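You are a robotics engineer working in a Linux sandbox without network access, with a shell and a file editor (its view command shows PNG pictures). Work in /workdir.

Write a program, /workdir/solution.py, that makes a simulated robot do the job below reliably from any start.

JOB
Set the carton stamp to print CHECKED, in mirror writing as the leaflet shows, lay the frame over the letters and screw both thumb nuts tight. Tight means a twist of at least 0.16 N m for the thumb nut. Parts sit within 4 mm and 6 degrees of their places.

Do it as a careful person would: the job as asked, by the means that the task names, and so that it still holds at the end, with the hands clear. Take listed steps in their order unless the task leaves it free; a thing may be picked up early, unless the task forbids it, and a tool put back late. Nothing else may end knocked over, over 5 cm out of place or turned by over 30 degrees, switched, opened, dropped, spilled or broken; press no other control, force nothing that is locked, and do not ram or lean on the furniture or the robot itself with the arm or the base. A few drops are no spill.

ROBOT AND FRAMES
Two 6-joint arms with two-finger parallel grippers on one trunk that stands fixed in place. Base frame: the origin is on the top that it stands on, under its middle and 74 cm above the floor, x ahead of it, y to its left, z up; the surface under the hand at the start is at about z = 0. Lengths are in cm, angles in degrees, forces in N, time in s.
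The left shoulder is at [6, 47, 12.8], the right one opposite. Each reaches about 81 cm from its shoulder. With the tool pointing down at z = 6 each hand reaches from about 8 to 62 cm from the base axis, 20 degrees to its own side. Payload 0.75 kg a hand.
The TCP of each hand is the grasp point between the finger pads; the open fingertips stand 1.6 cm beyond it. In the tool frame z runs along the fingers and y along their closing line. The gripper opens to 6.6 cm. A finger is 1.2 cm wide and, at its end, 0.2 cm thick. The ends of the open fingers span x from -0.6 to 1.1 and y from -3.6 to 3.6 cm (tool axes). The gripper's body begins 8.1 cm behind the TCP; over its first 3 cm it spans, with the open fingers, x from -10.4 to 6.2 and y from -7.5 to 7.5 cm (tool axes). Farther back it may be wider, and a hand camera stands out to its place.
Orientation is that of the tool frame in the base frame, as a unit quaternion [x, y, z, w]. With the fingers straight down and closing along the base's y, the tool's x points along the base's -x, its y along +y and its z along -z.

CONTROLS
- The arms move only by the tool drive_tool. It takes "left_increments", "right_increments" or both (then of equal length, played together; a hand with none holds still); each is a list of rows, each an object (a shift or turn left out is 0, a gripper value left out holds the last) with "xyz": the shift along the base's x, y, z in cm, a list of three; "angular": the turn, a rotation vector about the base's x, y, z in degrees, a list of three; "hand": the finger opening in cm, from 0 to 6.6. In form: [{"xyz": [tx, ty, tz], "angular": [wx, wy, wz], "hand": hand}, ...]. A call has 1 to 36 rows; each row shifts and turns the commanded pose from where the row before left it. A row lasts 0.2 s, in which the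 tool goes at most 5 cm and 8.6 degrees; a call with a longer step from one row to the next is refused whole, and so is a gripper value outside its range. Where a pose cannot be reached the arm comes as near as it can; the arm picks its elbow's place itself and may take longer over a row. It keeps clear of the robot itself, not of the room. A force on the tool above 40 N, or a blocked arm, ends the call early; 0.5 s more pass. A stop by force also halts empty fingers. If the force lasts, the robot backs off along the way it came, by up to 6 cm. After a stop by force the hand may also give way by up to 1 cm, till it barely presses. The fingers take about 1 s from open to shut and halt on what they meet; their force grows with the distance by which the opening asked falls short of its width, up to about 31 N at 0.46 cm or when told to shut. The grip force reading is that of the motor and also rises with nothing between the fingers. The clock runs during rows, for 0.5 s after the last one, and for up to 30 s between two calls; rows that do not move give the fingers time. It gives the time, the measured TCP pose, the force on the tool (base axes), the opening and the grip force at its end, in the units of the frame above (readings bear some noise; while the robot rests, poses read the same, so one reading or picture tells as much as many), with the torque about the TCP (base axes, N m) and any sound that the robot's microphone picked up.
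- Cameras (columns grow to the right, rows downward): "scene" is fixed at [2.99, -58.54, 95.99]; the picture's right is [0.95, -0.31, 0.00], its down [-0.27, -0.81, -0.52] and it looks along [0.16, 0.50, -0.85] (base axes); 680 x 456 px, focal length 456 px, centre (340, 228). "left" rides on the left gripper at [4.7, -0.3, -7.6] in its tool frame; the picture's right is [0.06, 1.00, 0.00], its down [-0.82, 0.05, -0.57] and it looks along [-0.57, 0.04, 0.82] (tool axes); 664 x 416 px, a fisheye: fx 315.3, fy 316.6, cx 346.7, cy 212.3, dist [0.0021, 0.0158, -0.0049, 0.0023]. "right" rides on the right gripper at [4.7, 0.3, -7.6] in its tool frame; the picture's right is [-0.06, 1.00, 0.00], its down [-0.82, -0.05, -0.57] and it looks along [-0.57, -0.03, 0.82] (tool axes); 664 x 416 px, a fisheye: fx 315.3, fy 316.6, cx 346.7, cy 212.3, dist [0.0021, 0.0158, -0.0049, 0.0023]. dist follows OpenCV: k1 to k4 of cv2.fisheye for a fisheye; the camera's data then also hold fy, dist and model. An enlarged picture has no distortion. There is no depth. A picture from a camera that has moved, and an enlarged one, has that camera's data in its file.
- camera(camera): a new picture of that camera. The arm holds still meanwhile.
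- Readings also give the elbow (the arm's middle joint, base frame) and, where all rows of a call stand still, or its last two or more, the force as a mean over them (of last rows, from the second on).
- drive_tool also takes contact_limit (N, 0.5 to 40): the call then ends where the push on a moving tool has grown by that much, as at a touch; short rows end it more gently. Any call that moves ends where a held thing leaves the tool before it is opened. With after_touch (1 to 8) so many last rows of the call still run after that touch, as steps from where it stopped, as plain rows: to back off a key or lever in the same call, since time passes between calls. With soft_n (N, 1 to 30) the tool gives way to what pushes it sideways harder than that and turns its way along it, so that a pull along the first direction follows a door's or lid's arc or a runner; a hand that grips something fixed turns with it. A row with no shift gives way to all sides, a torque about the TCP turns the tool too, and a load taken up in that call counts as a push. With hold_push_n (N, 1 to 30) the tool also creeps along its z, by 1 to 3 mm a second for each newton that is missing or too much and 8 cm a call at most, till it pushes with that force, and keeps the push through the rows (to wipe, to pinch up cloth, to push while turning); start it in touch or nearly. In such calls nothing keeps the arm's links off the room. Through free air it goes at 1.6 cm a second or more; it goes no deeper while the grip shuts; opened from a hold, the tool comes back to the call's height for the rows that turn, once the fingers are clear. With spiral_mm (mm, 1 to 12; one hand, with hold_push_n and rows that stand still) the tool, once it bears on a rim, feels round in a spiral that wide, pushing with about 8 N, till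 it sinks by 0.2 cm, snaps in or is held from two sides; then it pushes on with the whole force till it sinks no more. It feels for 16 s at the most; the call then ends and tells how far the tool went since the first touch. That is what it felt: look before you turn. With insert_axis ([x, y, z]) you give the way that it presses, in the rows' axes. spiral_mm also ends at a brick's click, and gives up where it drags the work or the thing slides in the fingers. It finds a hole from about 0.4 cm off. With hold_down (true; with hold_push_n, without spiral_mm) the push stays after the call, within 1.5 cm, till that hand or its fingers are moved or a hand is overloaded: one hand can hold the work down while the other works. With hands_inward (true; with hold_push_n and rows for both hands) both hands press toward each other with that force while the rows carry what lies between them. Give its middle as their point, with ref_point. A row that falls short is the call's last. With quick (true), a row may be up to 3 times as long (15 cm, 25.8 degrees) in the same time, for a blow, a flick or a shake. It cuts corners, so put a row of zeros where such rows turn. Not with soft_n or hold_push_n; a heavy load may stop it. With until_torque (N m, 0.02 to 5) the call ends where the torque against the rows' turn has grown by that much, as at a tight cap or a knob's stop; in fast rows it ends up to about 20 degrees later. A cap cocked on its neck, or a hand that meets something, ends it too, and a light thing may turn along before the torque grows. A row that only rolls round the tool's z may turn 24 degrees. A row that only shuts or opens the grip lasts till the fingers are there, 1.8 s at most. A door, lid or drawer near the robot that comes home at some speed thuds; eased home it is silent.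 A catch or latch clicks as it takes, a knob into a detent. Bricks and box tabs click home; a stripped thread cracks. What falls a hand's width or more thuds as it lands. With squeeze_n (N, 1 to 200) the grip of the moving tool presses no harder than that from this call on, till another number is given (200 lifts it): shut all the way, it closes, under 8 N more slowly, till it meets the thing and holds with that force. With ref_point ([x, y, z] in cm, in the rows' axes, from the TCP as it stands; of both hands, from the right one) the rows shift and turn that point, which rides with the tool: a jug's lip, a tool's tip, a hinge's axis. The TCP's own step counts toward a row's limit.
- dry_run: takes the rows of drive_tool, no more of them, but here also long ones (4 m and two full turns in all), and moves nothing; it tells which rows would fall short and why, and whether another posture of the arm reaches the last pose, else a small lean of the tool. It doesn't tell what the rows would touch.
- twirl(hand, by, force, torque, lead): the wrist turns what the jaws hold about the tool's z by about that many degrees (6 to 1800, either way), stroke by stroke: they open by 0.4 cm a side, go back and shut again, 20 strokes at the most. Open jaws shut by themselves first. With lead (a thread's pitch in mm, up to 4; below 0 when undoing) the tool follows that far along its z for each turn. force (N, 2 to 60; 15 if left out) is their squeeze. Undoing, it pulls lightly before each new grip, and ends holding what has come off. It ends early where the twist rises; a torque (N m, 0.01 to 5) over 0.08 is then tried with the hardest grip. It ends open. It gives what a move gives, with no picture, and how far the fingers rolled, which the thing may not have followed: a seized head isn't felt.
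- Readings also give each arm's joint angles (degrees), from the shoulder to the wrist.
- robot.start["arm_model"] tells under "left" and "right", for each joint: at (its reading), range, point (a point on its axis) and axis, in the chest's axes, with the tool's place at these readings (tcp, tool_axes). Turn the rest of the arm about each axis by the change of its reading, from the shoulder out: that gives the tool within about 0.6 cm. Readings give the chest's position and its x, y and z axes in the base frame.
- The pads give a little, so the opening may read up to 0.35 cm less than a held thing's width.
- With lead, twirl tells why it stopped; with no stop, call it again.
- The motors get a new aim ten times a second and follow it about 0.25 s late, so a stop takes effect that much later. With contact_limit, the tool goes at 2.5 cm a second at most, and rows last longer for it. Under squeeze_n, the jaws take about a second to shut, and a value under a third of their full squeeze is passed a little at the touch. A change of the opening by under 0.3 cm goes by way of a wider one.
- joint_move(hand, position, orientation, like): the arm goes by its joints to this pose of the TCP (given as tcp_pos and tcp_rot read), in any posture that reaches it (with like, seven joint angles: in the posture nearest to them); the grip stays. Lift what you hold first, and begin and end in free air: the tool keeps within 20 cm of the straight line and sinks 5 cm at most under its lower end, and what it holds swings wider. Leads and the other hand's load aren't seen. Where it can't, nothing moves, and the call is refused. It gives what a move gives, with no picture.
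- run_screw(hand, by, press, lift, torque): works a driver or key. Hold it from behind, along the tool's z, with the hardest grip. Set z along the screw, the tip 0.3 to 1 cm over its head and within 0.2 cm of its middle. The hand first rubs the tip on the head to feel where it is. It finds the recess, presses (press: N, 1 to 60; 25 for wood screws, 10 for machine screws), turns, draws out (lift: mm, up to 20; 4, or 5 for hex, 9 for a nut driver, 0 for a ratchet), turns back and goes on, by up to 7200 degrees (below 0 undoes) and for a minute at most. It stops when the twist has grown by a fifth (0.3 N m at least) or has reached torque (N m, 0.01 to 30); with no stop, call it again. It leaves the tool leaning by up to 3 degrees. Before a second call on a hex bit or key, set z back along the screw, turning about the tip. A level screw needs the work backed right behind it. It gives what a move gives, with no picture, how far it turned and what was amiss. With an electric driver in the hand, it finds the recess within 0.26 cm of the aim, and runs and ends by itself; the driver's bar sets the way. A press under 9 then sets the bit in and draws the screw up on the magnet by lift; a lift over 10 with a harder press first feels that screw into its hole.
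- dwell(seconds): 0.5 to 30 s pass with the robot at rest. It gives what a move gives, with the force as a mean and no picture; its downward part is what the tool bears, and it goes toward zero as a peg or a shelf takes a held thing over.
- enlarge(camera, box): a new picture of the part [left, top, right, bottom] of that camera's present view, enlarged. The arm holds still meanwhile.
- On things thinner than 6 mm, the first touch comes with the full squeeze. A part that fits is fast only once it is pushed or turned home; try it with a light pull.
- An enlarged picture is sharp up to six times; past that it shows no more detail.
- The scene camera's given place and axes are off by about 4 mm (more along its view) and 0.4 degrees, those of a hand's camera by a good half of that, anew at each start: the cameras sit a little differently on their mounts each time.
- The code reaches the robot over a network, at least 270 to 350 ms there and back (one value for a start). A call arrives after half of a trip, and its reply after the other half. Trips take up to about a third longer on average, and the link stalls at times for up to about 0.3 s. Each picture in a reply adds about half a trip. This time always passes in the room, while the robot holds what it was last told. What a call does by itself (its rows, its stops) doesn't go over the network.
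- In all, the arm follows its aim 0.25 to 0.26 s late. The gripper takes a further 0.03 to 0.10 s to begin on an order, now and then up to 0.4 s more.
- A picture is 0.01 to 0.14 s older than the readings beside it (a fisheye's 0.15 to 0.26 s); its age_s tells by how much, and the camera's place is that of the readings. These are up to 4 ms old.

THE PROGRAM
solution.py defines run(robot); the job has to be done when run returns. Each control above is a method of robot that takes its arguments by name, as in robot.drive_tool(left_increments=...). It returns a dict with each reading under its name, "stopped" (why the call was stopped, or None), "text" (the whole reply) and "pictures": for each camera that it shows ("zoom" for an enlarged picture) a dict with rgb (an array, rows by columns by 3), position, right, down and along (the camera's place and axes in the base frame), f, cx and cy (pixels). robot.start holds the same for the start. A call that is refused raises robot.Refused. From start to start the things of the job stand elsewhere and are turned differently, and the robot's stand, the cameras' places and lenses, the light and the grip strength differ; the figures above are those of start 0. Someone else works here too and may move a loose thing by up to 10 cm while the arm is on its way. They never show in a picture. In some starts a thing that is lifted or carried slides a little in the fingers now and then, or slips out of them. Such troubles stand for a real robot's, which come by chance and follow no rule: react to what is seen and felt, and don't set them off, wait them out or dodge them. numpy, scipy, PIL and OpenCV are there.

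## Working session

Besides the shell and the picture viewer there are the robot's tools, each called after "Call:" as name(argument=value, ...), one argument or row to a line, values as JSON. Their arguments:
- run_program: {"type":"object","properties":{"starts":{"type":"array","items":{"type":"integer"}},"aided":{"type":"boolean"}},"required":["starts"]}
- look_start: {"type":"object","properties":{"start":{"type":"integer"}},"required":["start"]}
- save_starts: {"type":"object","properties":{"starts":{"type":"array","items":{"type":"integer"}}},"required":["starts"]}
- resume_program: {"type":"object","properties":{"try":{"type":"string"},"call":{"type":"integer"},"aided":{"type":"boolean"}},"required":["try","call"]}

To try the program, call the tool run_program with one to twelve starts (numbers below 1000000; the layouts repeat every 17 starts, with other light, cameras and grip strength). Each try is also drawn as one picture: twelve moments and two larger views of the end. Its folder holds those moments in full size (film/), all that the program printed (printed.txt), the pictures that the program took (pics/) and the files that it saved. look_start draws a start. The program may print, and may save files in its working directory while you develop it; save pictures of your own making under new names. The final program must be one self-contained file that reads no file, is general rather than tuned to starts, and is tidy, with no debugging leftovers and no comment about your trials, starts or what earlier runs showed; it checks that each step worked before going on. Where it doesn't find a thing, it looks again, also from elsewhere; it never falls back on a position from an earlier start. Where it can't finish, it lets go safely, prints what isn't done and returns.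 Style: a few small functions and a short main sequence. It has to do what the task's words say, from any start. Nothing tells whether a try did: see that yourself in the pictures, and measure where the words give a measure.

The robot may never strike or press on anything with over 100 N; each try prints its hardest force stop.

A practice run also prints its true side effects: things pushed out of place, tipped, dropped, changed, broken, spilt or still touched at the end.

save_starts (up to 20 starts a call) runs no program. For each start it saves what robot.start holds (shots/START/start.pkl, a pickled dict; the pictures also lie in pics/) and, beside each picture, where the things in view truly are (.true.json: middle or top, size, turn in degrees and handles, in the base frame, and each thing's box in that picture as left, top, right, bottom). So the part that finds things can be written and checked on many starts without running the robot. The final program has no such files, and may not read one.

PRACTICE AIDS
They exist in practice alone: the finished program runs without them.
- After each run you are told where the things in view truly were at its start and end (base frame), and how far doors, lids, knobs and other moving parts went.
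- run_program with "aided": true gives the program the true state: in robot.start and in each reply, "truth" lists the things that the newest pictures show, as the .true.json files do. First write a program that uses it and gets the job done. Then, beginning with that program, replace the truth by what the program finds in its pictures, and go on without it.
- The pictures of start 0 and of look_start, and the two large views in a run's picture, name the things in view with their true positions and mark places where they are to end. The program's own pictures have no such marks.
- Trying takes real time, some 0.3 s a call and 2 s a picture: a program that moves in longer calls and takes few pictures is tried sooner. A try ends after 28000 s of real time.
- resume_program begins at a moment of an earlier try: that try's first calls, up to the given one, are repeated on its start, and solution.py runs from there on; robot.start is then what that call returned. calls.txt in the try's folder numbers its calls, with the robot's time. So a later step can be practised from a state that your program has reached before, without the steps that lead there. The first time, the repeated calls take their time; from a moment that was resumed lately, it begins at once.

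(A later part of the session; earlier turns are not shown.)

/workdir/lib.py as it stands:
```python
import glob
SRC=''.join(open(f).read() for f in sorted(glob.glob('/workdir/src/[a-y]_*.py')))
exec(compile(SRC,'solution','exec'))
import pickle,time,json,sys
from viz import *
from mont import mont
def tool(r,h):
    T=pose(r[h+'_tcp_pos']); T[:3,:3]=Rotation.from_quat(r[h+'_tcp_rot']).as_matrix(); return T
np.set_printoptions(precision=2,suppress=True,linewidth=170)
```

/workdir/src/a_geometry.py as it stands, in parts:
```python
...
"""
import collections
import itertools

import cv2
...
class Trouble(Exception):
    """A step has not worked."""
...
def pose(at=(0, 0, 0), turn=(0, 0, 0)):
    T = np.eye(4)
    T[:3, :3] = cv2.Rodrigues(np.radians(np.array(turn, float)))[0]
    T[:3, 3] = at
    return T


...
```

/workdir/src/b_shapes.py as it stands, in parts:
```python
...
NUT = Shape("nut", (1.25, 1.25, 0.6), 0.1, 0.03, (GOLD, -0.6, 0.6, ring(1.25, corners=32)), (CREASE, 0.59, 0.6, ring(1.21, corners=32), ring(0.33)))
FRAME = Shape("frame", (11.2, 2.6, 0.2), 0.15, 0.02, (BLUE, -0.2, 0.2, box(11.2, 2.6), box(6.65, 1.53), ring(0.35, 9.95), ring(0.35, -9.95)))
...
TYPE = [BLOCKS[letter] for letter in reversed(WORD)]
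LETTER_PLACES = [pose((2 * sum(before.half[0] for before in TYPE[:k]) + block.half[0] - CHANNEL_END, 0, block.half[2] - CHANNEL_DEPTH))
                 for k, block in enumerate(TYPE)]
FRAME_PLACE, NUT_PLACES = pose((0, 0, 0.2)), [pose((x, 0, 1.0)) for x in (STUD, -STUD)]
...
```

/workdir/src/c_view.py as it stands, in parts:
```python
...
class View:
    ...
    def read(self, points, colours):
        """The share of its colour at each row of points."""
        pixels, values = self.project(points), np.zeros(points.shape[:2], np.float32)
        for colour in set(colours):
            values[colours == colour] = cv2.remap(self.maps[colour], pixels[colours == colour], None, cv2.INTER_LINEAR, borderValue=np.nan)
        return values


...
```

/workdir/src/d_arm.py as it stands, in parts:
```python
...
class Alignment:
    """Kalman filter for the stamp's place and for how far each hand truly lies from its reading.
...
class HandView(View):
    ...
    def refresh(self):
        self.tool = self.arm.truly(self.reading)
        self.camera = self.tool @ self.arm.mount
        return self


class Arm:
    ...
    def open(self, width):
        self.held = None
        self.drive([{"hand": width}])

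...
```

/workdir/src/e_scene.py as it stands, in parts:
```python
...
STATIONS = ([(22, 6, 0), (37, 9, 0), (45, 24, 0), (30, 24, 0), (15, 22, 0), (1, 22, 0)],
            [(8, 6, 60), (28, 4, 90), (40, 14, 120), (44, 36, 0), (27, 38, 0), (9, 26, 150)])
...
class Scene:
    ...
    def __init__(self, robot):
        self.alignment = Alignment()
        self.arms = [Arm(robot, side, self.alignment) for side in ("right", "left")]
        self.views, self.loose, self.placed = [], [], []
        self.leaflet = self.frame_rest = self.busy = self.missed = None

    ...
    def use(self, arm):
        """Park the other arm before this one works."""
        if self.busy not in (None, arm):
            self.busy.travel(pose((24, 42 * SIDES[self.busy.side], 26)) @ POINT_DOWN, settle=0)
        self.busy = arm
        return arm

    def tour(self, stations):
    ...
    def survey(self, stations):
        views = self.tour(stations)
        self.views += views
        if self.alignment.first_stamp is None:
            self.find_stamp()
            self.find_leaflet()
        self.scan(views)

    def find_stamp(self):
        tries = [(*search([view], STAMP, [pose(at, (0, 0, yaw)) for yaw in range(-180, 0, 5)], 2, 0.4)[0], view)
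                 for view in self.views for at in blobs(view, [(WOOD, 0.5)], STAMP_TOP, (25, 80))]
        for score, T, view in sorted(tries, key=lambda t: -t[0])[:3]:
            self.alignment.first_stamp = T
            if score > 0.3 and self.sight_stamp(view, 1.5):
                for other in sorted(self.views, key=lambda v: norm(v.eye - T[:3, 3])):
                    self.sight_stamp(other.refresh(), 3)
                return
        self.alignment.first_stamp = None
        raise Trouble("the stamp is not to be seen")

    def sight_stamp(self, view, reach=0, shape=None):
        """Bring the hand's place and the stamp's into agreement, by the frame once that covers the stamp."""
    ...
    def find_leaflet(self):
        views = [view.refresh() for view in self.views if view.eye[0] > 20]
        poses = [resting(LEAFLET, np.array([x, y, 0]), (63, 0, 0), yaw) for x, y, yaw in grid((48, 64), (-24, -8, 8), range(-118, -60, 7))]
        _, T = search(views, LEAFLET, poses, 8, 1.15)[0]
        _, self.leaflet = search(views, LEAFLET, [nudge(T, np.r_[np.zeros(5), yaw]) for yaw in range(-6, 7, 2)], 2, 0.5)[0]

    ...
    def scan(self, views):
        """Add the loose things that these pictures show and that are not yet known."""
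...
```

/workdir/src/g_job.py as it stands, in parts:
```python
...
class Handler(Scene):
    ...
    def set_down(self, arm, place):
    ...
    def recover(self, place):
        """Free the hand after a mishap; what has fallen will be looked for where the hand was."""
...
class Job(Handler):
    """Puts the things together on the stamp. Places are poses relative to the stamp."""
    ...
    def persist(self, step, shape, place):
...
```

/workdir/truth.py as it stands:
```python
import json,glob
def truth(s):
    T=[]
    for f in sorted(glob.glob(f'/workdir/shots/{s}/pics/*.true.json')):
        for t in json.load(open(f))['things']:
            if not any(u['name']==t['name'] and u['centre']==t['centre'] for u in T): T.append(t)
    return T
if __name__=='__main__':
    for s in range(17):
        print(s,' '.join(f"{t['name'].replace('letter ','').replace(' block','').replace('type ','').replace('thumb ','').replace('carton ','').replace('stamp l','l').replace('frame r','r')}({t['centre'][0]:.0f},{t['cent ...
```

```bash
cd /workdir; cat src/f_plan.py src/g_job.py
```

```text
# ------------------------------------------------------------------ choosing grips and resting places

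# hand: the tool's pose in the thing's frame; regrips: how often the thing must be set down before it can go to its place.
Grip = collections.namedtuple("Grip", "hand opening cost regrips")
Pick = collections.namedtuple("Pick", "cost arm grip direct total")
LOOK_BACK = 7.0
REGRIP_COST = 5.0


def backed(tool, distance):
    return tool @ pose((0, 0, -distance))


def grips(shape):
    def grip(yaw, lean, side, pinch, opening, regrips, cost=0.0):
        hand = pose(turn=(0, 0, yaw)) @ POINT_DOWN @ pose(turn=(0, lean, 0)) @ pose(turn=(side, 0, 0)) @ pose(np.negative(pinch))
        return Grip(hand, opening, cost + abs(side) / 10 + (not regrips) * abs(lean) / 10, regrips)

    if shape is FRAME:
        return [grip(yaw, 0, 0, (0.28, 0, depth), 6.6, 0, depth - 1.2) for yaw in (0, 180) for depth in (1.2, 1.5)]
    if shape is NUT:
        return [grip(yaw, lean, 0, (0.1, 0, 1.3), 3.8, int(lean != 0)) for yaw in range(0, 360, 20) for lean in (0, 15, -15, 25, -25)]
    leans = (0, 10, 20, 30, 40, 50, 60, 75, 90, 105, 130, 140, 180)
    return [grip(yaw, way * lean, side, (0.28, 0, 1.25), 3.3 if yaw % 180 else 4.2, (yaw % 180 + abs(side) > 0 or lean > 10) + (lean > 55) + (lean > 145))
            for yaw in (0, 90, 180, 270) for lean in leans for way in (1, -1) for side in (0, 15, -15)
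            if (way > 0 or lean % 180) and (lean < 100 or yaw % 180)]


def equivalents(shape, T):
    """The poses in which the shape looks the same as in T."""
    step = 20 if shape is NUT else 180 if shape in (FRAME, BLOCKS["H"]) else 360
    return [T @ pose(turn=(0, 0, yaw)) for yaw in range(0, 360, step)]


def easiest(arm, hand, goals):
    return min((arm.strain(T @ hand) + arm.strain(raised(T, 4) @ hand), k) for k, T in enumerate(goals))


class Planner:
    """Finds the next move that brings a thing toward its place, setting it down on the way where that is needed."""

    def __init__(self, scene, thing, place):
        self.scene, self.shape, self.obstacles = scene, thing.shape, scene.obstacles(but=thing)
        goals, self.options = equivalents(thing.shape, scene.stamp @ place), []
        for arm, grip in itertools.product(scene.arms, grips(thing.shape)):
            ahead = REGRIP_COST * grip.regrips or min(easiest(arm, grip.hand, goals)[0], REGRIP_COST)
            self.options.append(Pick(grip.cost + ahead, arm, grip, ahead < REGRIP_COST, None))
        self.options.sort(key=lambda option: option.cost)

    def effort(self, arm, tool, opening, floor):
        """How awkward it is to bring the hand to this pose along its own axis; infinite if it can't be done."""
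        if tool[2, 2] > -0.55:
            return np.inf
        cost = arm.strain(tool) + arm.strain(backed(tool, LOOK_BACK)) + 4 * (1 + tool[2, 2])
        for points, least, ample, lowest in ((np.concatenate(fingers(opening)), 0.25, 1.0, 0.03), (BODY, 0.8, 3.0, 0.9)):
            if cost < np.inf:
                swept = apply(tool, np.concatenate([points - back * UP for back in (0, 2, 4, LOOK_BACK)]))
                room = clearance(swept, self.obstacles)
                cost += 4 * ramp(room, ample, least) ** 2 if room > least and swept[:, 2].min() > floor + lowest else np.inf
        return cost

    def cost(self, plan, T):
        floor = min((self.shape.points @ T[2, :3]).min() + T[2, 3], 0.7)
        return plan.cost + self.effort(plan.arm, T @ plan.grip.hand, plan.grip.opening, floor)

    def pick(self, T, bound=np.inf):
        """The best way to pick the thing up from the pose T, or None if there is none that costs less than bound."""
        best = None
        for option in self.options:
            if option.cost >= bound:
                break
            cost = self.cost(option, T)
            if cost < bound:
                best, bound = option._replace(total=cost), cost
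        return best

    def spots(self):
        free = [at for at in grid(range(8, 48, 3), range(-21, 22, 3), [0]) if clearance(at[None], self.obstacles) > 4.5
                and all(norm((at - arm.shoulder)[:2]) < 56 for arm in self.scene.arms) and self.scene.bare(at, 3)]
        return sorted(free, key=lambda at: -min(clearance(at[None], self.obstacles), 12))

    def rest(self, arm, opening):
        """Where to set the held thing down so that it goes on most easily; it may be let go a little tilted."""
        hand, best, bound = inv(arm.grip), None, np.inf
        if self.shape is FRAME:
            return (self.scene.frame_rest,) * 2
        turns = [turn for turn in (UPRIGHT, *LYING[:4] * (self.shape.name in BLOCKS)) if (pose(turn=turn) @ hand)[2, 2] < -0.35]
        for turn, at, yaw in itertools.product(turns, self.spots()[:30], range(0, 360, 30)):
            if bound < (0.2 if turn == UPRIGHT else REGRIP_COST + 2):
                break
            T = resting(self.shape, at, turn, yaw)
            upright_tool = tipping((T @ hand)[:3, 2], -UP)
            tilted = nudge(T, np.r_[0, 0, 0, unit(upright_tool) * np.clip(norm(upright_tool) - 32, 0, 16)])
            tilted = raised(tilted, -apply(tilted, self.shape.points)[:, 2].min())
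            cost = self.effort(arm, tilted @ hand, opening, -0.3)
            onward = self.pick(T, bound - cost) if cost < bound else None
            if onward:
                best, bound = (tilted, T), cost + onward.total
        return best


# ------------------------------------------------------------------ handling

TORQUE = 0.25


class Handler(Scene):
    """Finds loose things and gets them into a hand."""

    def find(self, shape, place):
        """The handiest thing of this shape, or else a block that may turn out to be one."""
        searches = [lambda: self.survey(STATIONS[1]), lambda: self.survey(STATIONS[0])]
        if self.missed is not None:
            searches.insert(0, lambda: self.look_around(self.missed))
        while True:
            things = [thing for thing in self.loose if thing.shape is shape] or self.doubtful(shape)
            plans = [Planner(self, thing, place).pick(thing.pose) for thing in things]
            if any(plans):
                self.missed = None
                return things[np.argmin([plan.total if plan else np.inf for plan in plans])]
            if not searches:
                raise Trouble(f"no {shape.name} is to be seen within reach")
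            self.loose = [thing for thing in self.loose if thing not in things]
            searches.pop(0)()

    def doubtful(self, shape):
        """Blocks whose letter is unread, or was read from afar and is one too many."""
        count = collections.Counter(thing.shape.name for thing in self.loose + self.placed)
        return [thing for thing in self.loose if shape in TYPE and thing.shape.name in BLOCKS
                and (thing.shape is UNREAD or not thing.sure and count[thing.shape.name] > max(1, WORD.count(thing.shape.name)))]

    def measure_held(self, arm, view):
        """See how the thing lies in the fingers; it may have slid or turned there."""
        shape, expected = arm.held.shape, view.tool @ arm.grip
        doubt = spread(0.08, 0.08, 0.2, 2, 2, 2) if shape is NUT else spread(0.3, 0.3, 0.3, 5, 5, 5)
        found = fit(view, shape, expected, expected, doubt, 0.5)
        if found.share < (0.8 if shape is FRAME else 0.6):
            poses = [view.tool @ pose((0, 0, 1.25 + slide), (0, turn, 0)) @ pose((0, 0, -1.25)) @ arm.grip for slide, turn in grid((0, 0.5), range(-40, 41, 4))]
            fits = [fit(view, shape, T, T, doubt, 0.5) for _, T in search([view], shape, poses, 0.8, 0.1)[:3]]
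            found = max(found, *fits, key=lambda f: f.share - 0.08 * (f is not found))
        if found.share < 0.35:
            raise Trouble(f"the {shape.name} does not lie in the fingers as it should")
        arm.grip = inv(view.tool) @ found.pose

    def approach(self, thing, place):
        """Bring a hand to where it can see the thing well and go straight in; gives the plan for that."""
        plan = Planner(self, thing, place).pick(thing.pose)
        for _ in range(3):
            if not plan:
                break
            arm = self.use(plan.arm)
            arm.open(plan.grip.opening)
            arm.travel(backed(thing.pose @ plan.grip.hand, LOOK_BACK), settle=0.8)
            self.inspect(arm, thing)
            planner = Planner(self, thing, place)
            cost = planner.cost(plan, thing.pose)
            better = planner.pick(thing.pose, cost - 1.5)
            if cost < np.inf and not better:
                return plan
            plan = better
        raise Trouble(f"the {thing.shape.name} is out of reach")

    def pick(self, thing, plan):
        arm, hand = plan.arm, plan.grip.hand
        arm.move(backed(thing.pose @ hand, 2.8), 0.15)
        self.inspect(arm, thing)
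        arm.move(thing.pose @ hand, 0.1, press=1.5)
        arm.close()
        if arm.opening < 1.0:
            raise Trouble(f"the fingers have missed the {thing.shape.name}")
        if thing.shape is FRAME and self.frame_rest is None:
            self.frame_rest = thing.pose
        self.loose.remove(thing)
        arm.held, arm.grip = thing, inv(arm.tool) @ thing.pose
        arm.grip[1, 3] = 0
        arm.glide(raised(arm.reading, 4), step=1.5)
        self.measure_held(arm, arm.look(apply(arm.tool @ arm.grip, 1.4 * thing.shape.corners)))

    def set_down(self, arm, place):
        thing, opening = arm.held, min(arm.opening + 1.6, 6.6)
        rest = Planner(self, thing, place).rest(arm, opening)
        if not rest:
            raise Trouble(f"there is no room to set the {thing.shape.name} down")
        arm.travel(raised(rest[0], 1.2) @ inv(arm.grip), settle=0.3)
        arm.press(2, 14)
        thing.pose, thing.sure = rest[1].copy(), False
        thing.pose[:2, 3] = (arm.tool @ arm.grip)[:2, 3]
        self.loose.append(thing)
        arm.open(opening)
        arm.glide(backed(arm.reading, 5), step=2)

    def fetch(self, shape, place):
        """Get such a thing into a hand that can put it into its place."""
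        for _ in range(6):
            thing = self.find(shape, place)
            plan = self.approach(thing, place)
            if thing.shape in (shape, UNREAD):
                self.pick(thing, plan)
                if plan.direct and thing.shape is shape:
                    return plan.arm
                self.set_down(plan.arm, place)
        raise Trouble(f"no good grip on the {shape.name}")

    def recover(self, place):
        """Free the hand after a mishap; what has fallen will be looked for where the hand was."""
        arm = self.busy
        if arm and arm.held:
            self.set_down(arm, place)
        elif arm:
            self.missed = arm.tool[:3, 3] if self.missed is None else self.missed
            arm.open(max(arm.opening, 4.2))
            arm.glide(raised(arm.reading, 4), step=2)


class Job(Handler):
    """Puts the things together on the stamp. Places are poses relative to the stamp."""

    def anchor(self, view, shape=None):
        for reach in (0, 1.5):
            if self.sight_stamp(view, reach, shape):
                return
            self.alignment.loosen(view.arm)
        raise Trouble("the stamp is not seen where it should be")

    def observe(self, arm):
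        """Measure the held thing and the stamp in one picture; gives the thing's pose on the stamp."""
        shape = arm.held.shape
        view = arm.look(apply(arm.tool, grid((-13 if shape is FRAME else -6, 4), (-3.3, 3.3), [2.5])))
        self.measure_held(arm, view)
        for part in shape.parts:
            view.hide(apply(view.tool @ arm.grip, part))
        self.anchor(view, GLYPHS if shape is FRAME else None)
        return inv(self.stamp) @ arm.tool @ arm.grip

    def hand_at(self, arm, place):
        tool = self.stamp @ place @ inv(arm.grip)
        if arm.strain(tool) == np.inf or norm(tipping(tool[:3, 2], -UP)) > (30 if arm.held.shape is FRAME else 18):
            raise Trouble(f"the {arm.held.shape.name} has turned too far in the fingers")
        return tool

    def line_up(self, arm, place):
        for _ in range(4):
            arm.move(self.hand_at(arm, place), 0.09)
            miss = gap(self.observe(arm), place)
            if norm(miss[:2]) < 0.12 and norm(miss[3:5]) < 1.5 and abs(miss[5]) < (0.45 if arm.held.shape is FRAME else 1.5):
                break

    def bring(self, shape, place, rim, aside=0.0, seated=0.2):
        """Fetch a thing and lower it past the rim, at that height over its place, till it is no higher than seated."""
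        arm = self.fetch(shape, place)
        places = equivalents(shape, place)
        place = places[easiest(arm, inv(arm.grip), [self.stamp @ T for T in places])[1]]
        clear = pose((0.7 * (aside > 0), 0, 0)) @ place
        arm.travel(self.hand_at(arm, raised(clear, 3.8)))
        self.observe(arm)
        arm.move(self.hand_at(arm, raised(clear, rim + 1.0)), 0.3)
        for attempt in range(5):
            self.line_up(arm, pose((aside, 0, rim + 0.3)) @ place)
            for options in [{}] + [{"spiral_mm": 3}] * (attempt > 1):
                arm.press(4, 12, **options)
                if self.observe(arm)[2, 3] < place[2, 3] + seated:
                    return arm, place
        raise Trouble(f"the {shape.name} does not go into its place")

    def let_go(self, arm, opening, rise):
        thing = arm.held
        thing.pose = inv(self.stamp) @ arm.tool @ arm.grip
        self.placed.append(thing)
        arm.open(opening)
        arm.glide(raised(arm.reading, rise), step=2)
        return thing

    def check(self, arm, thing, place, limits):
        """Measure a thing on the stamp. If it is further from its place than the limits, it counts as loose again."""
        shape, expected = thing.shape, self.stamp @ place
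        view = arm.look(apply(expected, grid((-12, 12) if shape is FRAME else (-4.5, 4.5), (-3.5, 3.5), [0])))
        own = HandView(arm, view.lens)
        if shape is FRAME:
            self.hide_placed(own)
        self.anchor(view, GLYPHS if shape is FRAME else None)
        doubt = spread(0.04, 0.04, 0.5, 2, 2, 2) if shape is NUT else spread(0.4, 0.4, 0.4, 4, 4, 4)
        found = max((fit(own.refresh(), shape, self.stamp @ T, self.stamp @ place, doubt, 0.5) for T in (place, thing.pose)), key=lambda f: f.share)
        thing.pose = inv(self.stamp) @ found.pose
        if found.share < 0.4 or (abs(gap(place, thing.pose)) > limits).any():
            self.placed.remove(thing)
            self.loose += [Thing(shape, found.pose)] * int(found.share >= 0.4)
            raise Trouble(f"the {shape.name} does not sit in its place")

    def set_letter(self, shape, place):
        room = CHANNEL_END - place[0, 3] - shape.half[0]
        arm, place = self.bring(shape, place, CHANNEL_DEPTH, aside=min(0.6, room / 2))
        for _ in range(3 * int(room > 1)):
            arm.press(3, 14, -self.stamp[:3, 0])
            if self.observe(arm)[0, 3] < place[0, 3] + 0.15:
                break
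        self.check(arm, self.let_go(arm, 5.0, 5), place, (0.45, 0.25, 0.25, 4, 4, 4))

    def lay_frame(self, shape, place):
        arm, place = self.bring(shape, place, 1.8, seated=0.8)
        self.check(arm, self.let_go(arm, 6.6, 8), place, (0.35, 0.25, 0.3, 4, 1.5, 2))

    def screw_nut(self, shape, place):
        nut = next((thing for thing in self.placed if thing.shape is NUT and norm(thing.at - place[:3, 3]) < 3), None)
        if not nut:
            nut = self.let_go(self.bring(shape, place, 1.1, seated=0.88)[0], 4.0, 3)
        arm, stops = self.busy, 0
        hands = [pose(turn=(0, 0, yaw)) @ POINT_DOWN @ pose((0, 0, -1.5)) for yaw in range(0, 360, 15)]
        hand = min(hands, key=lambda hand: abs(arm.posture(self.stamp @ place @ hand)[2]))
        for _ in range(12):
            arm.open(4.0)
            arm.travel(self.stamp @ raised(place, 3) @ hand, settle=0.3)
            self.check(arm, nut, place, (0.3, 0.3, 1.0, 8, 8, 180))
            if stops >= 2 and nut.at[2] < place[2, 3] + 0.2:
                return
            arm.move(self.stamp @ raised(place, max(nut.at[2] - place[2, 3], 0)) @ hand, 0.1)
            stops = stops + 1 if "torque" in (arm.twirl(800, TORQUE) or "") else 0
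        raise Trouble("the nut does not get tight")

    def persist(self, step, shape, place):
        for attempt in range(8):
            try:
                if attempt:
                    self.recover(place)
                step(shape, place)
                return True
            except Trouble as trouble:
                print(f"At the {shape.name}: {trouble}.")
        return False

    def retire(self):
        self.use(None)


def run(robot):
    job = Job(robot)
    job.survey(STATIONS[0])
    steps = [(job.set_letter, block, place) for block, place in zip(TYPE, LETTER_PLACES)]
    steps += [(job.lay_frame, FRAME, FRAME_PLACE)] + [(job.screw_nut, NUT, place) for place in NUT_PLACES]
    while steps and job.persist(*steps[0]):
        steps.pop(0)
    job.retire()
    print("Not done: " + ", ".join(shape.name for _, shape, _ in steps) if steps else "Done.")
```

```bash
cd /workdir; cat build.py dev.py traced.txt tr.sh vw.py; python3 truth.py | head -60; ls runs
```

```text
import sys,glob
src=''.join(open(f).read() for f in sorted(glob.glob('/workdir/src/[a-y]_*.py'))).rstrip()+'\n'
if sys.argv[1:]!=['final']:
    ex=open(sys.argv[1]).read() if sys.argv[1:] else ''
    src+='\n\n'+ex+'\nVIZ=""\nTRACED='+open('/workdir/traced.txt').read()+open('/workdir/dev.py').read()
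open('/workdir/solution.py','w').write(src); compile(src,'s','exec'); print(len(src.splitlines()),'lines')


# ==================================================================== development logging
import pickle, time, traceback, os
exec(VIZ)
class Tap:
    def __init__(s, robot):
        s._r=robot; s.start=robot.start; s.Refused=robot.Refused; s.log=[]; s.t=0; s.npic=0
    def __getattr__(s, name):
        def call(**kw):
            r=getattr(s._r,name)(**kw); s.t=r.get('time_s',s.t)
            q=dict(r)
            if r.get('pictures'):
                q['pictures']={k:dict(p,rgb=cv2.imencode('.png',p['rgb'],[cv2.IMWRITE_PNG_COMPRESSION,1])[1]) for k,p in r['pictures'].items()}; s.npic+=1
            s.log.append((name,kw,q)); s.last=r
            if r.get('stopped'): say('STOPPED',name,r['stopped'])
            odd=[k for k in r if 'sound' in k or 'heard' in k]
            if odd: say('SOUND',[r[k] for k in odd])
            if len(s.log)%40==0: open('trace.txt','w').write('\n'.join(LINES)+'\n')
            return r
        return call
TAP=None; LINES=[]
def say(*a):
    LINES.append('%4d %6.1f '%(len(TAP.log),TAP.t)+' '.join(('%.2f'%x if isinstance(x,(float,np.floating)) else str(x)) for x in a))
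np.set_printoptions(precision=2,suppress=True,linewidth=200)
def brief(T): return '(%.2f %.2f %.2f y%.1f t%.1f)'%(*T[:3,3],heading(T[:3,0]),np.degrees(np.arccos(np.clip(T[2,2],-1,1))))
def show(x):
    if isinstance(x,Thing): return x.shape.name+brief(x.pose)
    if isinstance(x,Arm): return x.side
    if isinstance(x,Pick): return 'Pick(%.2f %s hand%s %s)'%(x.total,x.arm.side,brief(x.grip.hand),x.direct)
    if isinstance(x,Shape): return x.name
    if isinstance(x,Fit): return '%s%s sh%.2f bl%.2f seen%.2f'%(x.shape.name,brief(x.pose),x.share,x.blue,x.seen)
    if isinstance(x,np.ndarray): return brief(x) if x.shape==(4,4) else str(x) if x.size<9 else '[..]'
    if isinstance(x,(list,tuple)): return '['+' '.join(show(y) for y in x[:7])+']'
    if isinstance(x,(View,Scene,Alignment)) or type(x).__name__ in ('Job','dict_values'): return ''
    return '%.2f'%x if isinstance(x,(float,np.floating)) else str(x)
def trace(owner,name,enter=False,extra=None):
    f=owner[name] if isinstance(owner,dict) else getattr(owner,name)
    def g(*a,**k):
        args=' '.join(show(x) for x in a); n=len(TAP.log)
        if enter: say('>',name,args)
        try: r=f(*a,**k)
        except Trouble as e:
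            say('!',name,e); raise
        say('<' if enter else ' ',name,'' if enter else args,'=',show(r),extra(a,r,len(TAP.log)-n) if extra else ''); return r
    if isinstance(owner,dict): owner[name]=g
    else: setattr(owner,name,g)
FITS=[]
_fit=fit
def fit(view,shape,start,expected,doubt,reach):
    r=_fit(view,shape,start,expected,doubt,reach)
    if not hasattr(view,'n'): view.n=len(TAP.log)
    FITS.append((view.n,shape.name,view.camera,r.pose,r.share,r.blue,r.seen,start,expected,doubt,reach,getattr(getattr(view,'arm',None),'tone',None),np.packbits(np.isnan(view.maps[0])) if not FITS or FITS[-1][0]!=view.n or FITS[-1][1]!=shape.name else None))
    view.lastfit=r
    return r
_hv=HandView.__init__
def _hv2(s,*a): s.n=len(TAP.log); _hv(s,*a)
HandView.__init__=_hv2
trace(Arm,'move',extra=lambda a,r,n:'n%d miss %s F %s'%(n,gap(a[0].tool,a[1]),TAP.last.get(a[0].side+'_contact_force')))
trace(Alignment,'measure',extra=lambda a,r,n:'#%d sh%.2f e %s'%(a[1].n,a[1].lastfit.share,a[0].error(a[1].arm,a[1].reading)))
trace(globals(),'recognise',extra=lambda a,r,n:'#%d'%a[0].n)
trace(Arm,'press',extra=lambda a,r,n:'tool %s F %s | %s'%(brief(a[0].tool),TAP.last.get(a[0].side+'_contact_force'),' '.join(l for l in TAP.last['text'].split('\n') if not l.startswith(('left','right','time_s','chest')))))
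trace(Arm,'twirl',extra=lambda a,r,n:'tool %s w %.2f %s'%(brief(a[0].tool),a[0].opening,' '.join(l for l in TAP.last['text'].split('\n') if not l.startswith(('left','right','time_s','chest','stopped')))))
trace(Job,'check',extra=lambda a,r,n:'#%d sh%.2f miss %s'%(len(TAP.log),FITS[-1][4],gap(a[3],a[2].pose)))
trace(Arm,'close',extra=lambda a,r,n:'w %.2f'%a[0].opening)
trace(Scene,'inspect',extra=lambda a,r,n:'#%d'%len(TAP.log)); trace(Scene,'survey',extra=lambda a,r,n:' '.join(show(t) for t in a[0].loose)+' stamp'+brief(a[0].stamp)+' leaflet'+brief(a[0].leaflet))
trace(Job,'measure_held',extra=lambda a,r,n:'#%d sh%.2f grip %s'%(a[2].n,a[2].lastfit.share,gap(POINT_DOWN if a[1].grip[0,0]<0 else pose(turn=(180,0,0)),a[1].grip)))
trace(Job,'observe',extra=lambda a,r,n:str(gap(np.eye(4),r)))
if 'Job' in globals():
    for n in TRACED:
        if hasattr(Job,n): trace(Job,n,True)
        elif n in globals(): trace(globals(),n,True)
_run=globals().get('experiment') or run
def run(robot):
    global TAP
    TAP=Tap(robot); t=time.time(); c=time.process_time()
    try: _run(TAP)
    except Exception: say(traceback.format_exc()); print(traceback.format_exc()[-1500:])
    finally:
        open('trace.txt','w').write('\n'.join(LINES)+'\n')
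        pickle.dump((robot.start,TAP.log,FITS),open('log.pkl','wb'))
        print('calls %d pics %d sim %.0f real %.0f cpu %.0f troubles %d'%(len(TAP.log),TAP.npic,TAP.t,time.time()-t,time.process_time()-c,sum('! set_letter' in l or '! lay_frame' in l or '! screw_nut' in l for l in LINES)))
["find","approach","pick","set_down","set_letter","lay_frame","screw_nut","look_around","recover"]
#!/bin/bash
# tr.sh rundir from to [grep -v pattern]
awk -v a=${2:-0} -v b=${3:-99999} '$1>=a && $1<=b' $1/trace.txt | sed 's/\[0.01 0.01 0.01 0.01 0.01 0.01\]//; s/  */ /g; s/\[3 3 3 0.30 0.30 30\]//; s/measure \([a-zA-Z?]*\) ([^)]*) ([^)]*)/measure \1/' | grep -v -E "${4:-NOTHING}" | cut -c1-${5:-240}
# vw.py rundir cols scale call call ... : pictures with the fits made on them
from lib import *
start,log,FITS=pickle.load(open(sys.argv[1]+'/log.pkl','rb'))
SH={**BLOCKS,'nut':NUT,'frame':FRAME,'stamp':STAMP,'word':GLYPHS}
def picture(n):
    p=dict(list(log[n-1][2]['pictures'].values())[0]); p['rgb']=cv2.imdecode(p['rgb'],1); return p
ims=[]; sc=float(sys.argv[3])
for a in sys.argv[4:]:
    n=int(a.rstrip('r')); p=picture(n); fs=[f for f in FITS if f[0]==n]
    im=np.clip(p['rgb']*1.25,0,255).astype(np.uint8); im=cv2.resize(im,None,fx=sc,fy=sc,interpolation=cv2.INTER_AREA); t=str(n)
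    for f in ([] if a.endswith('r') else fs[-6:]):
        P,N,C=SH[f[1]].outline(f[3],f[2][:3,3],creases=f[1]!='stamp')
        for u in (project(p,f[2],P)+.5)*sc-.5:
            if abs(u).max()<3000: cv2.circle(im,(int(u[0]*16),int(u[1]*16)),12,(255,0,0) if f[1] not in('stamp','word') else (0,255,0),-1,cv2.LINE_AA,4)
        t+=' %s %.2f/%.2f'%(f[1],f[4],f[5])
    ims.append(label(im,t))
mont(ims,'/workdir/v/a.png',int(sys.argv[2]))
0 d(9,-2,136) e(32,29,8T) k(18,30,49) c(21,8,-122) e(56,13,-31) h(41,2,78) c(32,19,32T) frame(38,-36,-108) nut(41,-18,40) nut(22,-45,53) stamp(30,-10,-90) tray(35,21,-89) a(38,13,-91T) leaflet(58,-16,-87)
1 d(14,-8,-77) e(52,12,-37) k(42,7,-109) c(6,-7,-138) e(36,-2,17) h(36,-20,55) c(26,34,74) frame(27,-49,-66) nut(13,-26,8) nut(39,-25,28) stamp(25,-15,-90) a(31,7,-92T) tray(28,14,-90) leaflet(58,-14,-91)
2 d(11,28,-92) e(37,25,25T) k(41,-0,70) c(46,28,174) e(16,-2,-72) h(22,17,12) c(37,16,95T) frame(41,-39,-72) nut(11,-18,169) nut(39,-6,-78) stamp(30,-10,-90) tray(34,19,-91) a(37,11,-93T) leaflet(62,-8,-99)
3 d(26,26,-53T) e(29,-7,-131) k(8,-1,6) c(4,8,-162) e(33,11,65) h(32,2,-162) c(18,39,39) frame(24,-43,-126) nut(9,-32,-34) nut(-1,-32,91) stamp(20,-10,-90) leaflet(50,-2,-102) tray(23,20,-90) a(26,12,-92T)
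4 d(-0,16,162) e(11,9,58) k(19,28,31T) c(30,16,-130) e(36,23,41) h(29,5,51) c(36,15,-54) frame(30,-26,-64) nut(17,-37,178) nut(3,-21,-154) stamp(20,0,-90) leaflet(53,0,-90) a(24,26,-99T) tray(22,34,-97)
5 d(9,-6,-143) e(52,24,-136) k(8,6,17) c(19,-11,-100 tilt9) e(41,5,-165) h(27,18,137T) c(38,35,95) frame(33,-40,-116) nut(30,-26,-92) nut(13,-20,-35) stamp(25,-10,-90) leaflet(52,-23,-91) a(30,10,-91T) tray(27,18,-89)
6 d(18,3,-86) e(45,-6,-93) k(31,28,-77T) c(49,9,-53) e(39,-6,-49) h(22,23,118) c(41,-16,-25) frame(39,-47,-127) nut(21,-18,72) nut(39,-23,-89) stamp(30,-15,-90) a(35,10,-91T) tray(32,18,-89) leaflet(61,-17,-95)
7 d(9,-2,-134) e(34,-12,66) k(29,33,-107) c(8,7,-32) e(14,7,-65) h(33,-3,147) c(42,6,136) frame(28,-43,-88) nut(15,-11,-118) nut(18,-41,-63) stamp(25,-15,-90) tray(28,14,-90) a(31,7,-92T) leaflet(56,-21,-92)
8 d(40,7,-37) e(15,34,166) k(9,12,100) c(46,27,-123) e(18,-4,16 tilt90) h(38,-1,-111) c(8,26,53) frame(27,-38,-55) nut(16,-12,-173) nut(33,-10,-14) stamp(25,-10,-90) a(31,12,-92T) tray(28,20,-90) leaflet(58,-11,-100)
9 d(48,14,-114) e(17,-16,-91) k(32,15,84T) c(44,-2,162) e(20,6,17) h(33,35,-149) c(10,31,-148) frame(42,-31,-103) nut(23,-38,6) nut(21,-28,-44) stamp(30,-10,-90) tray(33,19,-90) a(36,11,-92T) leaflet(62,-16,-83)
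10 d(15,21,79) e(38,-11,-116) k(31,37,144) c(47,21,5) e(21,16,-19) h(40,4,29) c(18,-5,48) frame(27,-40,-94) nut(15,-12,25) nut(22,-21,88) tray(33,20,-90) a(36,12,-92T) stamp(30,-10,-90)
11 d(45,28,-98) e(38,2,-79) k(42,47,117) c(45,19,-41) e(32,45,108) h(42,13,18) c(15,9,70) frame(37,-32,-60) nut(17,-38,98) nut(45,-16,176) tray(33,30,-90) a(36,22,-92T)
12 d(44,-8,-176) e(21,36,69) k(53,16,-107) c(50,30,-27) e(14,25,-34) h(9,12,-125) c(49,-2,128) frame(39,-35,-96) nut(31,-30,36) nut(50,-38,-5) stamp(30,-10,-90) a(36,12,-92T) tray(33,20,-90) leaflet(64,-9,-93)
13 d(36,18,-54) e(27,35,68) k(5,20,131) c(1,28,-48) e(30,3,-13) h(7,6,-69) c(1,13,-106) frame(31,-30,-83) nut(20,-38,49) nut(29,-6,-75) stamp(20,-10,-90) a(26,12,-92T) tray(23,20,-90) leaflet(54,-8,-82)
14 d(55,23,-150) e(19,-0,-82) k(39,-7,33) c(52,10,-49) e(15,35,147) h(33,24,-79T) c(37,7,-118) frame(35,-38,-63) nut(12,-19,113) nut(20,-40,-147) stamp(30,-10,-90) a(36,16,-94T) tray(33,24,-92) leaflet(58,-23,-85)
15 d(43,17,-136) e(23,20,4T) k(34,-1,7) c(24,13,53T) e(20,33,85) h(10,-13,-117) c(16,4,-42) frame(32,-46,-72) nut(12,-21,-39) nut(36,-17,-150) stamp(25,-15,-90) a(31,7,-92T) tray(28,14,-90) leaflet(57,-11,-83)
16 d(32,-4,91) e(22,24,-24T) k(36,28,70) c(27,29,0T) e(31,2,-59) h(34,8,158) c(7,14,139) frame(26,-40,-121) nut(33,-24,64) nut(14,-26,81) stamp(20,-10,-90) a(26,12,-92T) tray(23,20,-90) leaflet(52,-10,-76)
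002_start10
003_start10
004_start10
005_start10
005_start13
006_start2
007_start10
007_start12
007_start6
008_start0
008_start11
008_start12
008_start13
008_start16
008_start3
008_start4
008_start5
008_start8
009_start10
010_start10
010_start6
011_start10
011_start2
011_start6
```

```bash
cd /workdir; python3 - <<'E'
import re
p='src/e_scene.py'; s=open(p).read()
s=s.replace('''        views = self.tour(stations)
        self.views += views
        if self.alignment.first_stamp is None:
            self.find_stamp()
            self.find_leaflet()
        self.scan(views)
''','''        views = self.tour(stations)
        self.views += views
        if self.alignment.first_stamp is None:
            views = self.views
            if not self.find_stamp():
                return False
            self.find_leaflet()
        self.scan(views)
        return True
''')
s=s.replace('''                    self.sight_stamp(other.refresh(), 3)
                return
        self.alignment.first_stamp = None
        raise Trouble("the stamp is not to be seen")
''','''                    self.sight_stamp(other.refresh(), 3)
                return True
        self.alignment.first_stamp = None
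        return False
''')
open(p,'w').write(s)
p='src/g_job.py'; s=open(p).read()
s=s[:s.index('    def persist(')]+'''    def persist(self, step, shape, place):
        """Try a step again and again, freeing the hand after each mishap."""
        for attempt in range(8):
            try:
                if attempt:
                    self.recover(place)
                step(shape, place)
                return True
            except (Trouble, self.robot.Refused) as trouble:
                print(f"At the {shape.name}: {trouble}.")
        return False

    def retire(self):
        """Set down what is still held and take the hand out of the way."""
        for action in (lambda: self.busy.held and self.set_down(self.busy, pose()), lambda: self.busy.open(4.0), lambda: self.use(None)):
            with contextlib.suppress(Trouble, self.robot.Refused):
                action()


def run(robot):
    job = Job(robot)
    steps = [(job.set_letter, block, place) for block, place in zip(TYPE, LETTER_PLACES)]
    steps += [(job.lay_frame, FRAME, FRAME_PLACE)] + [(job.screw_nut, NUT, place) for place in NUT_PLACES]
    with contextlib.suppress(Trouble, robot.Refused):
        if any(job.survey(stations) for stations in STATIONS):
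            while steps and job.persist(*steps[0]):
                steps.pop(0)
    job.retire()
    print("Not done: " + ", ".join(shape.name for _, shape, _ in steps) if steps else "Done.")
'''
open(p,'w').write(s)
p='src/a_geometry.py'; s=open(p).read()
s=s.replace('import collections\n','import collections\nimport contextlib\n'); open(p,'w').write(s)
p='src/e_scene.py'; s=open(p).read()
s=s.replace('        self.alignment = Alignment()\n','        self.robot, self.alignment = robot, Alignment()\n'); open(p,'w').write(s)
E
python3 build.py
```

```text
1198 lines
```

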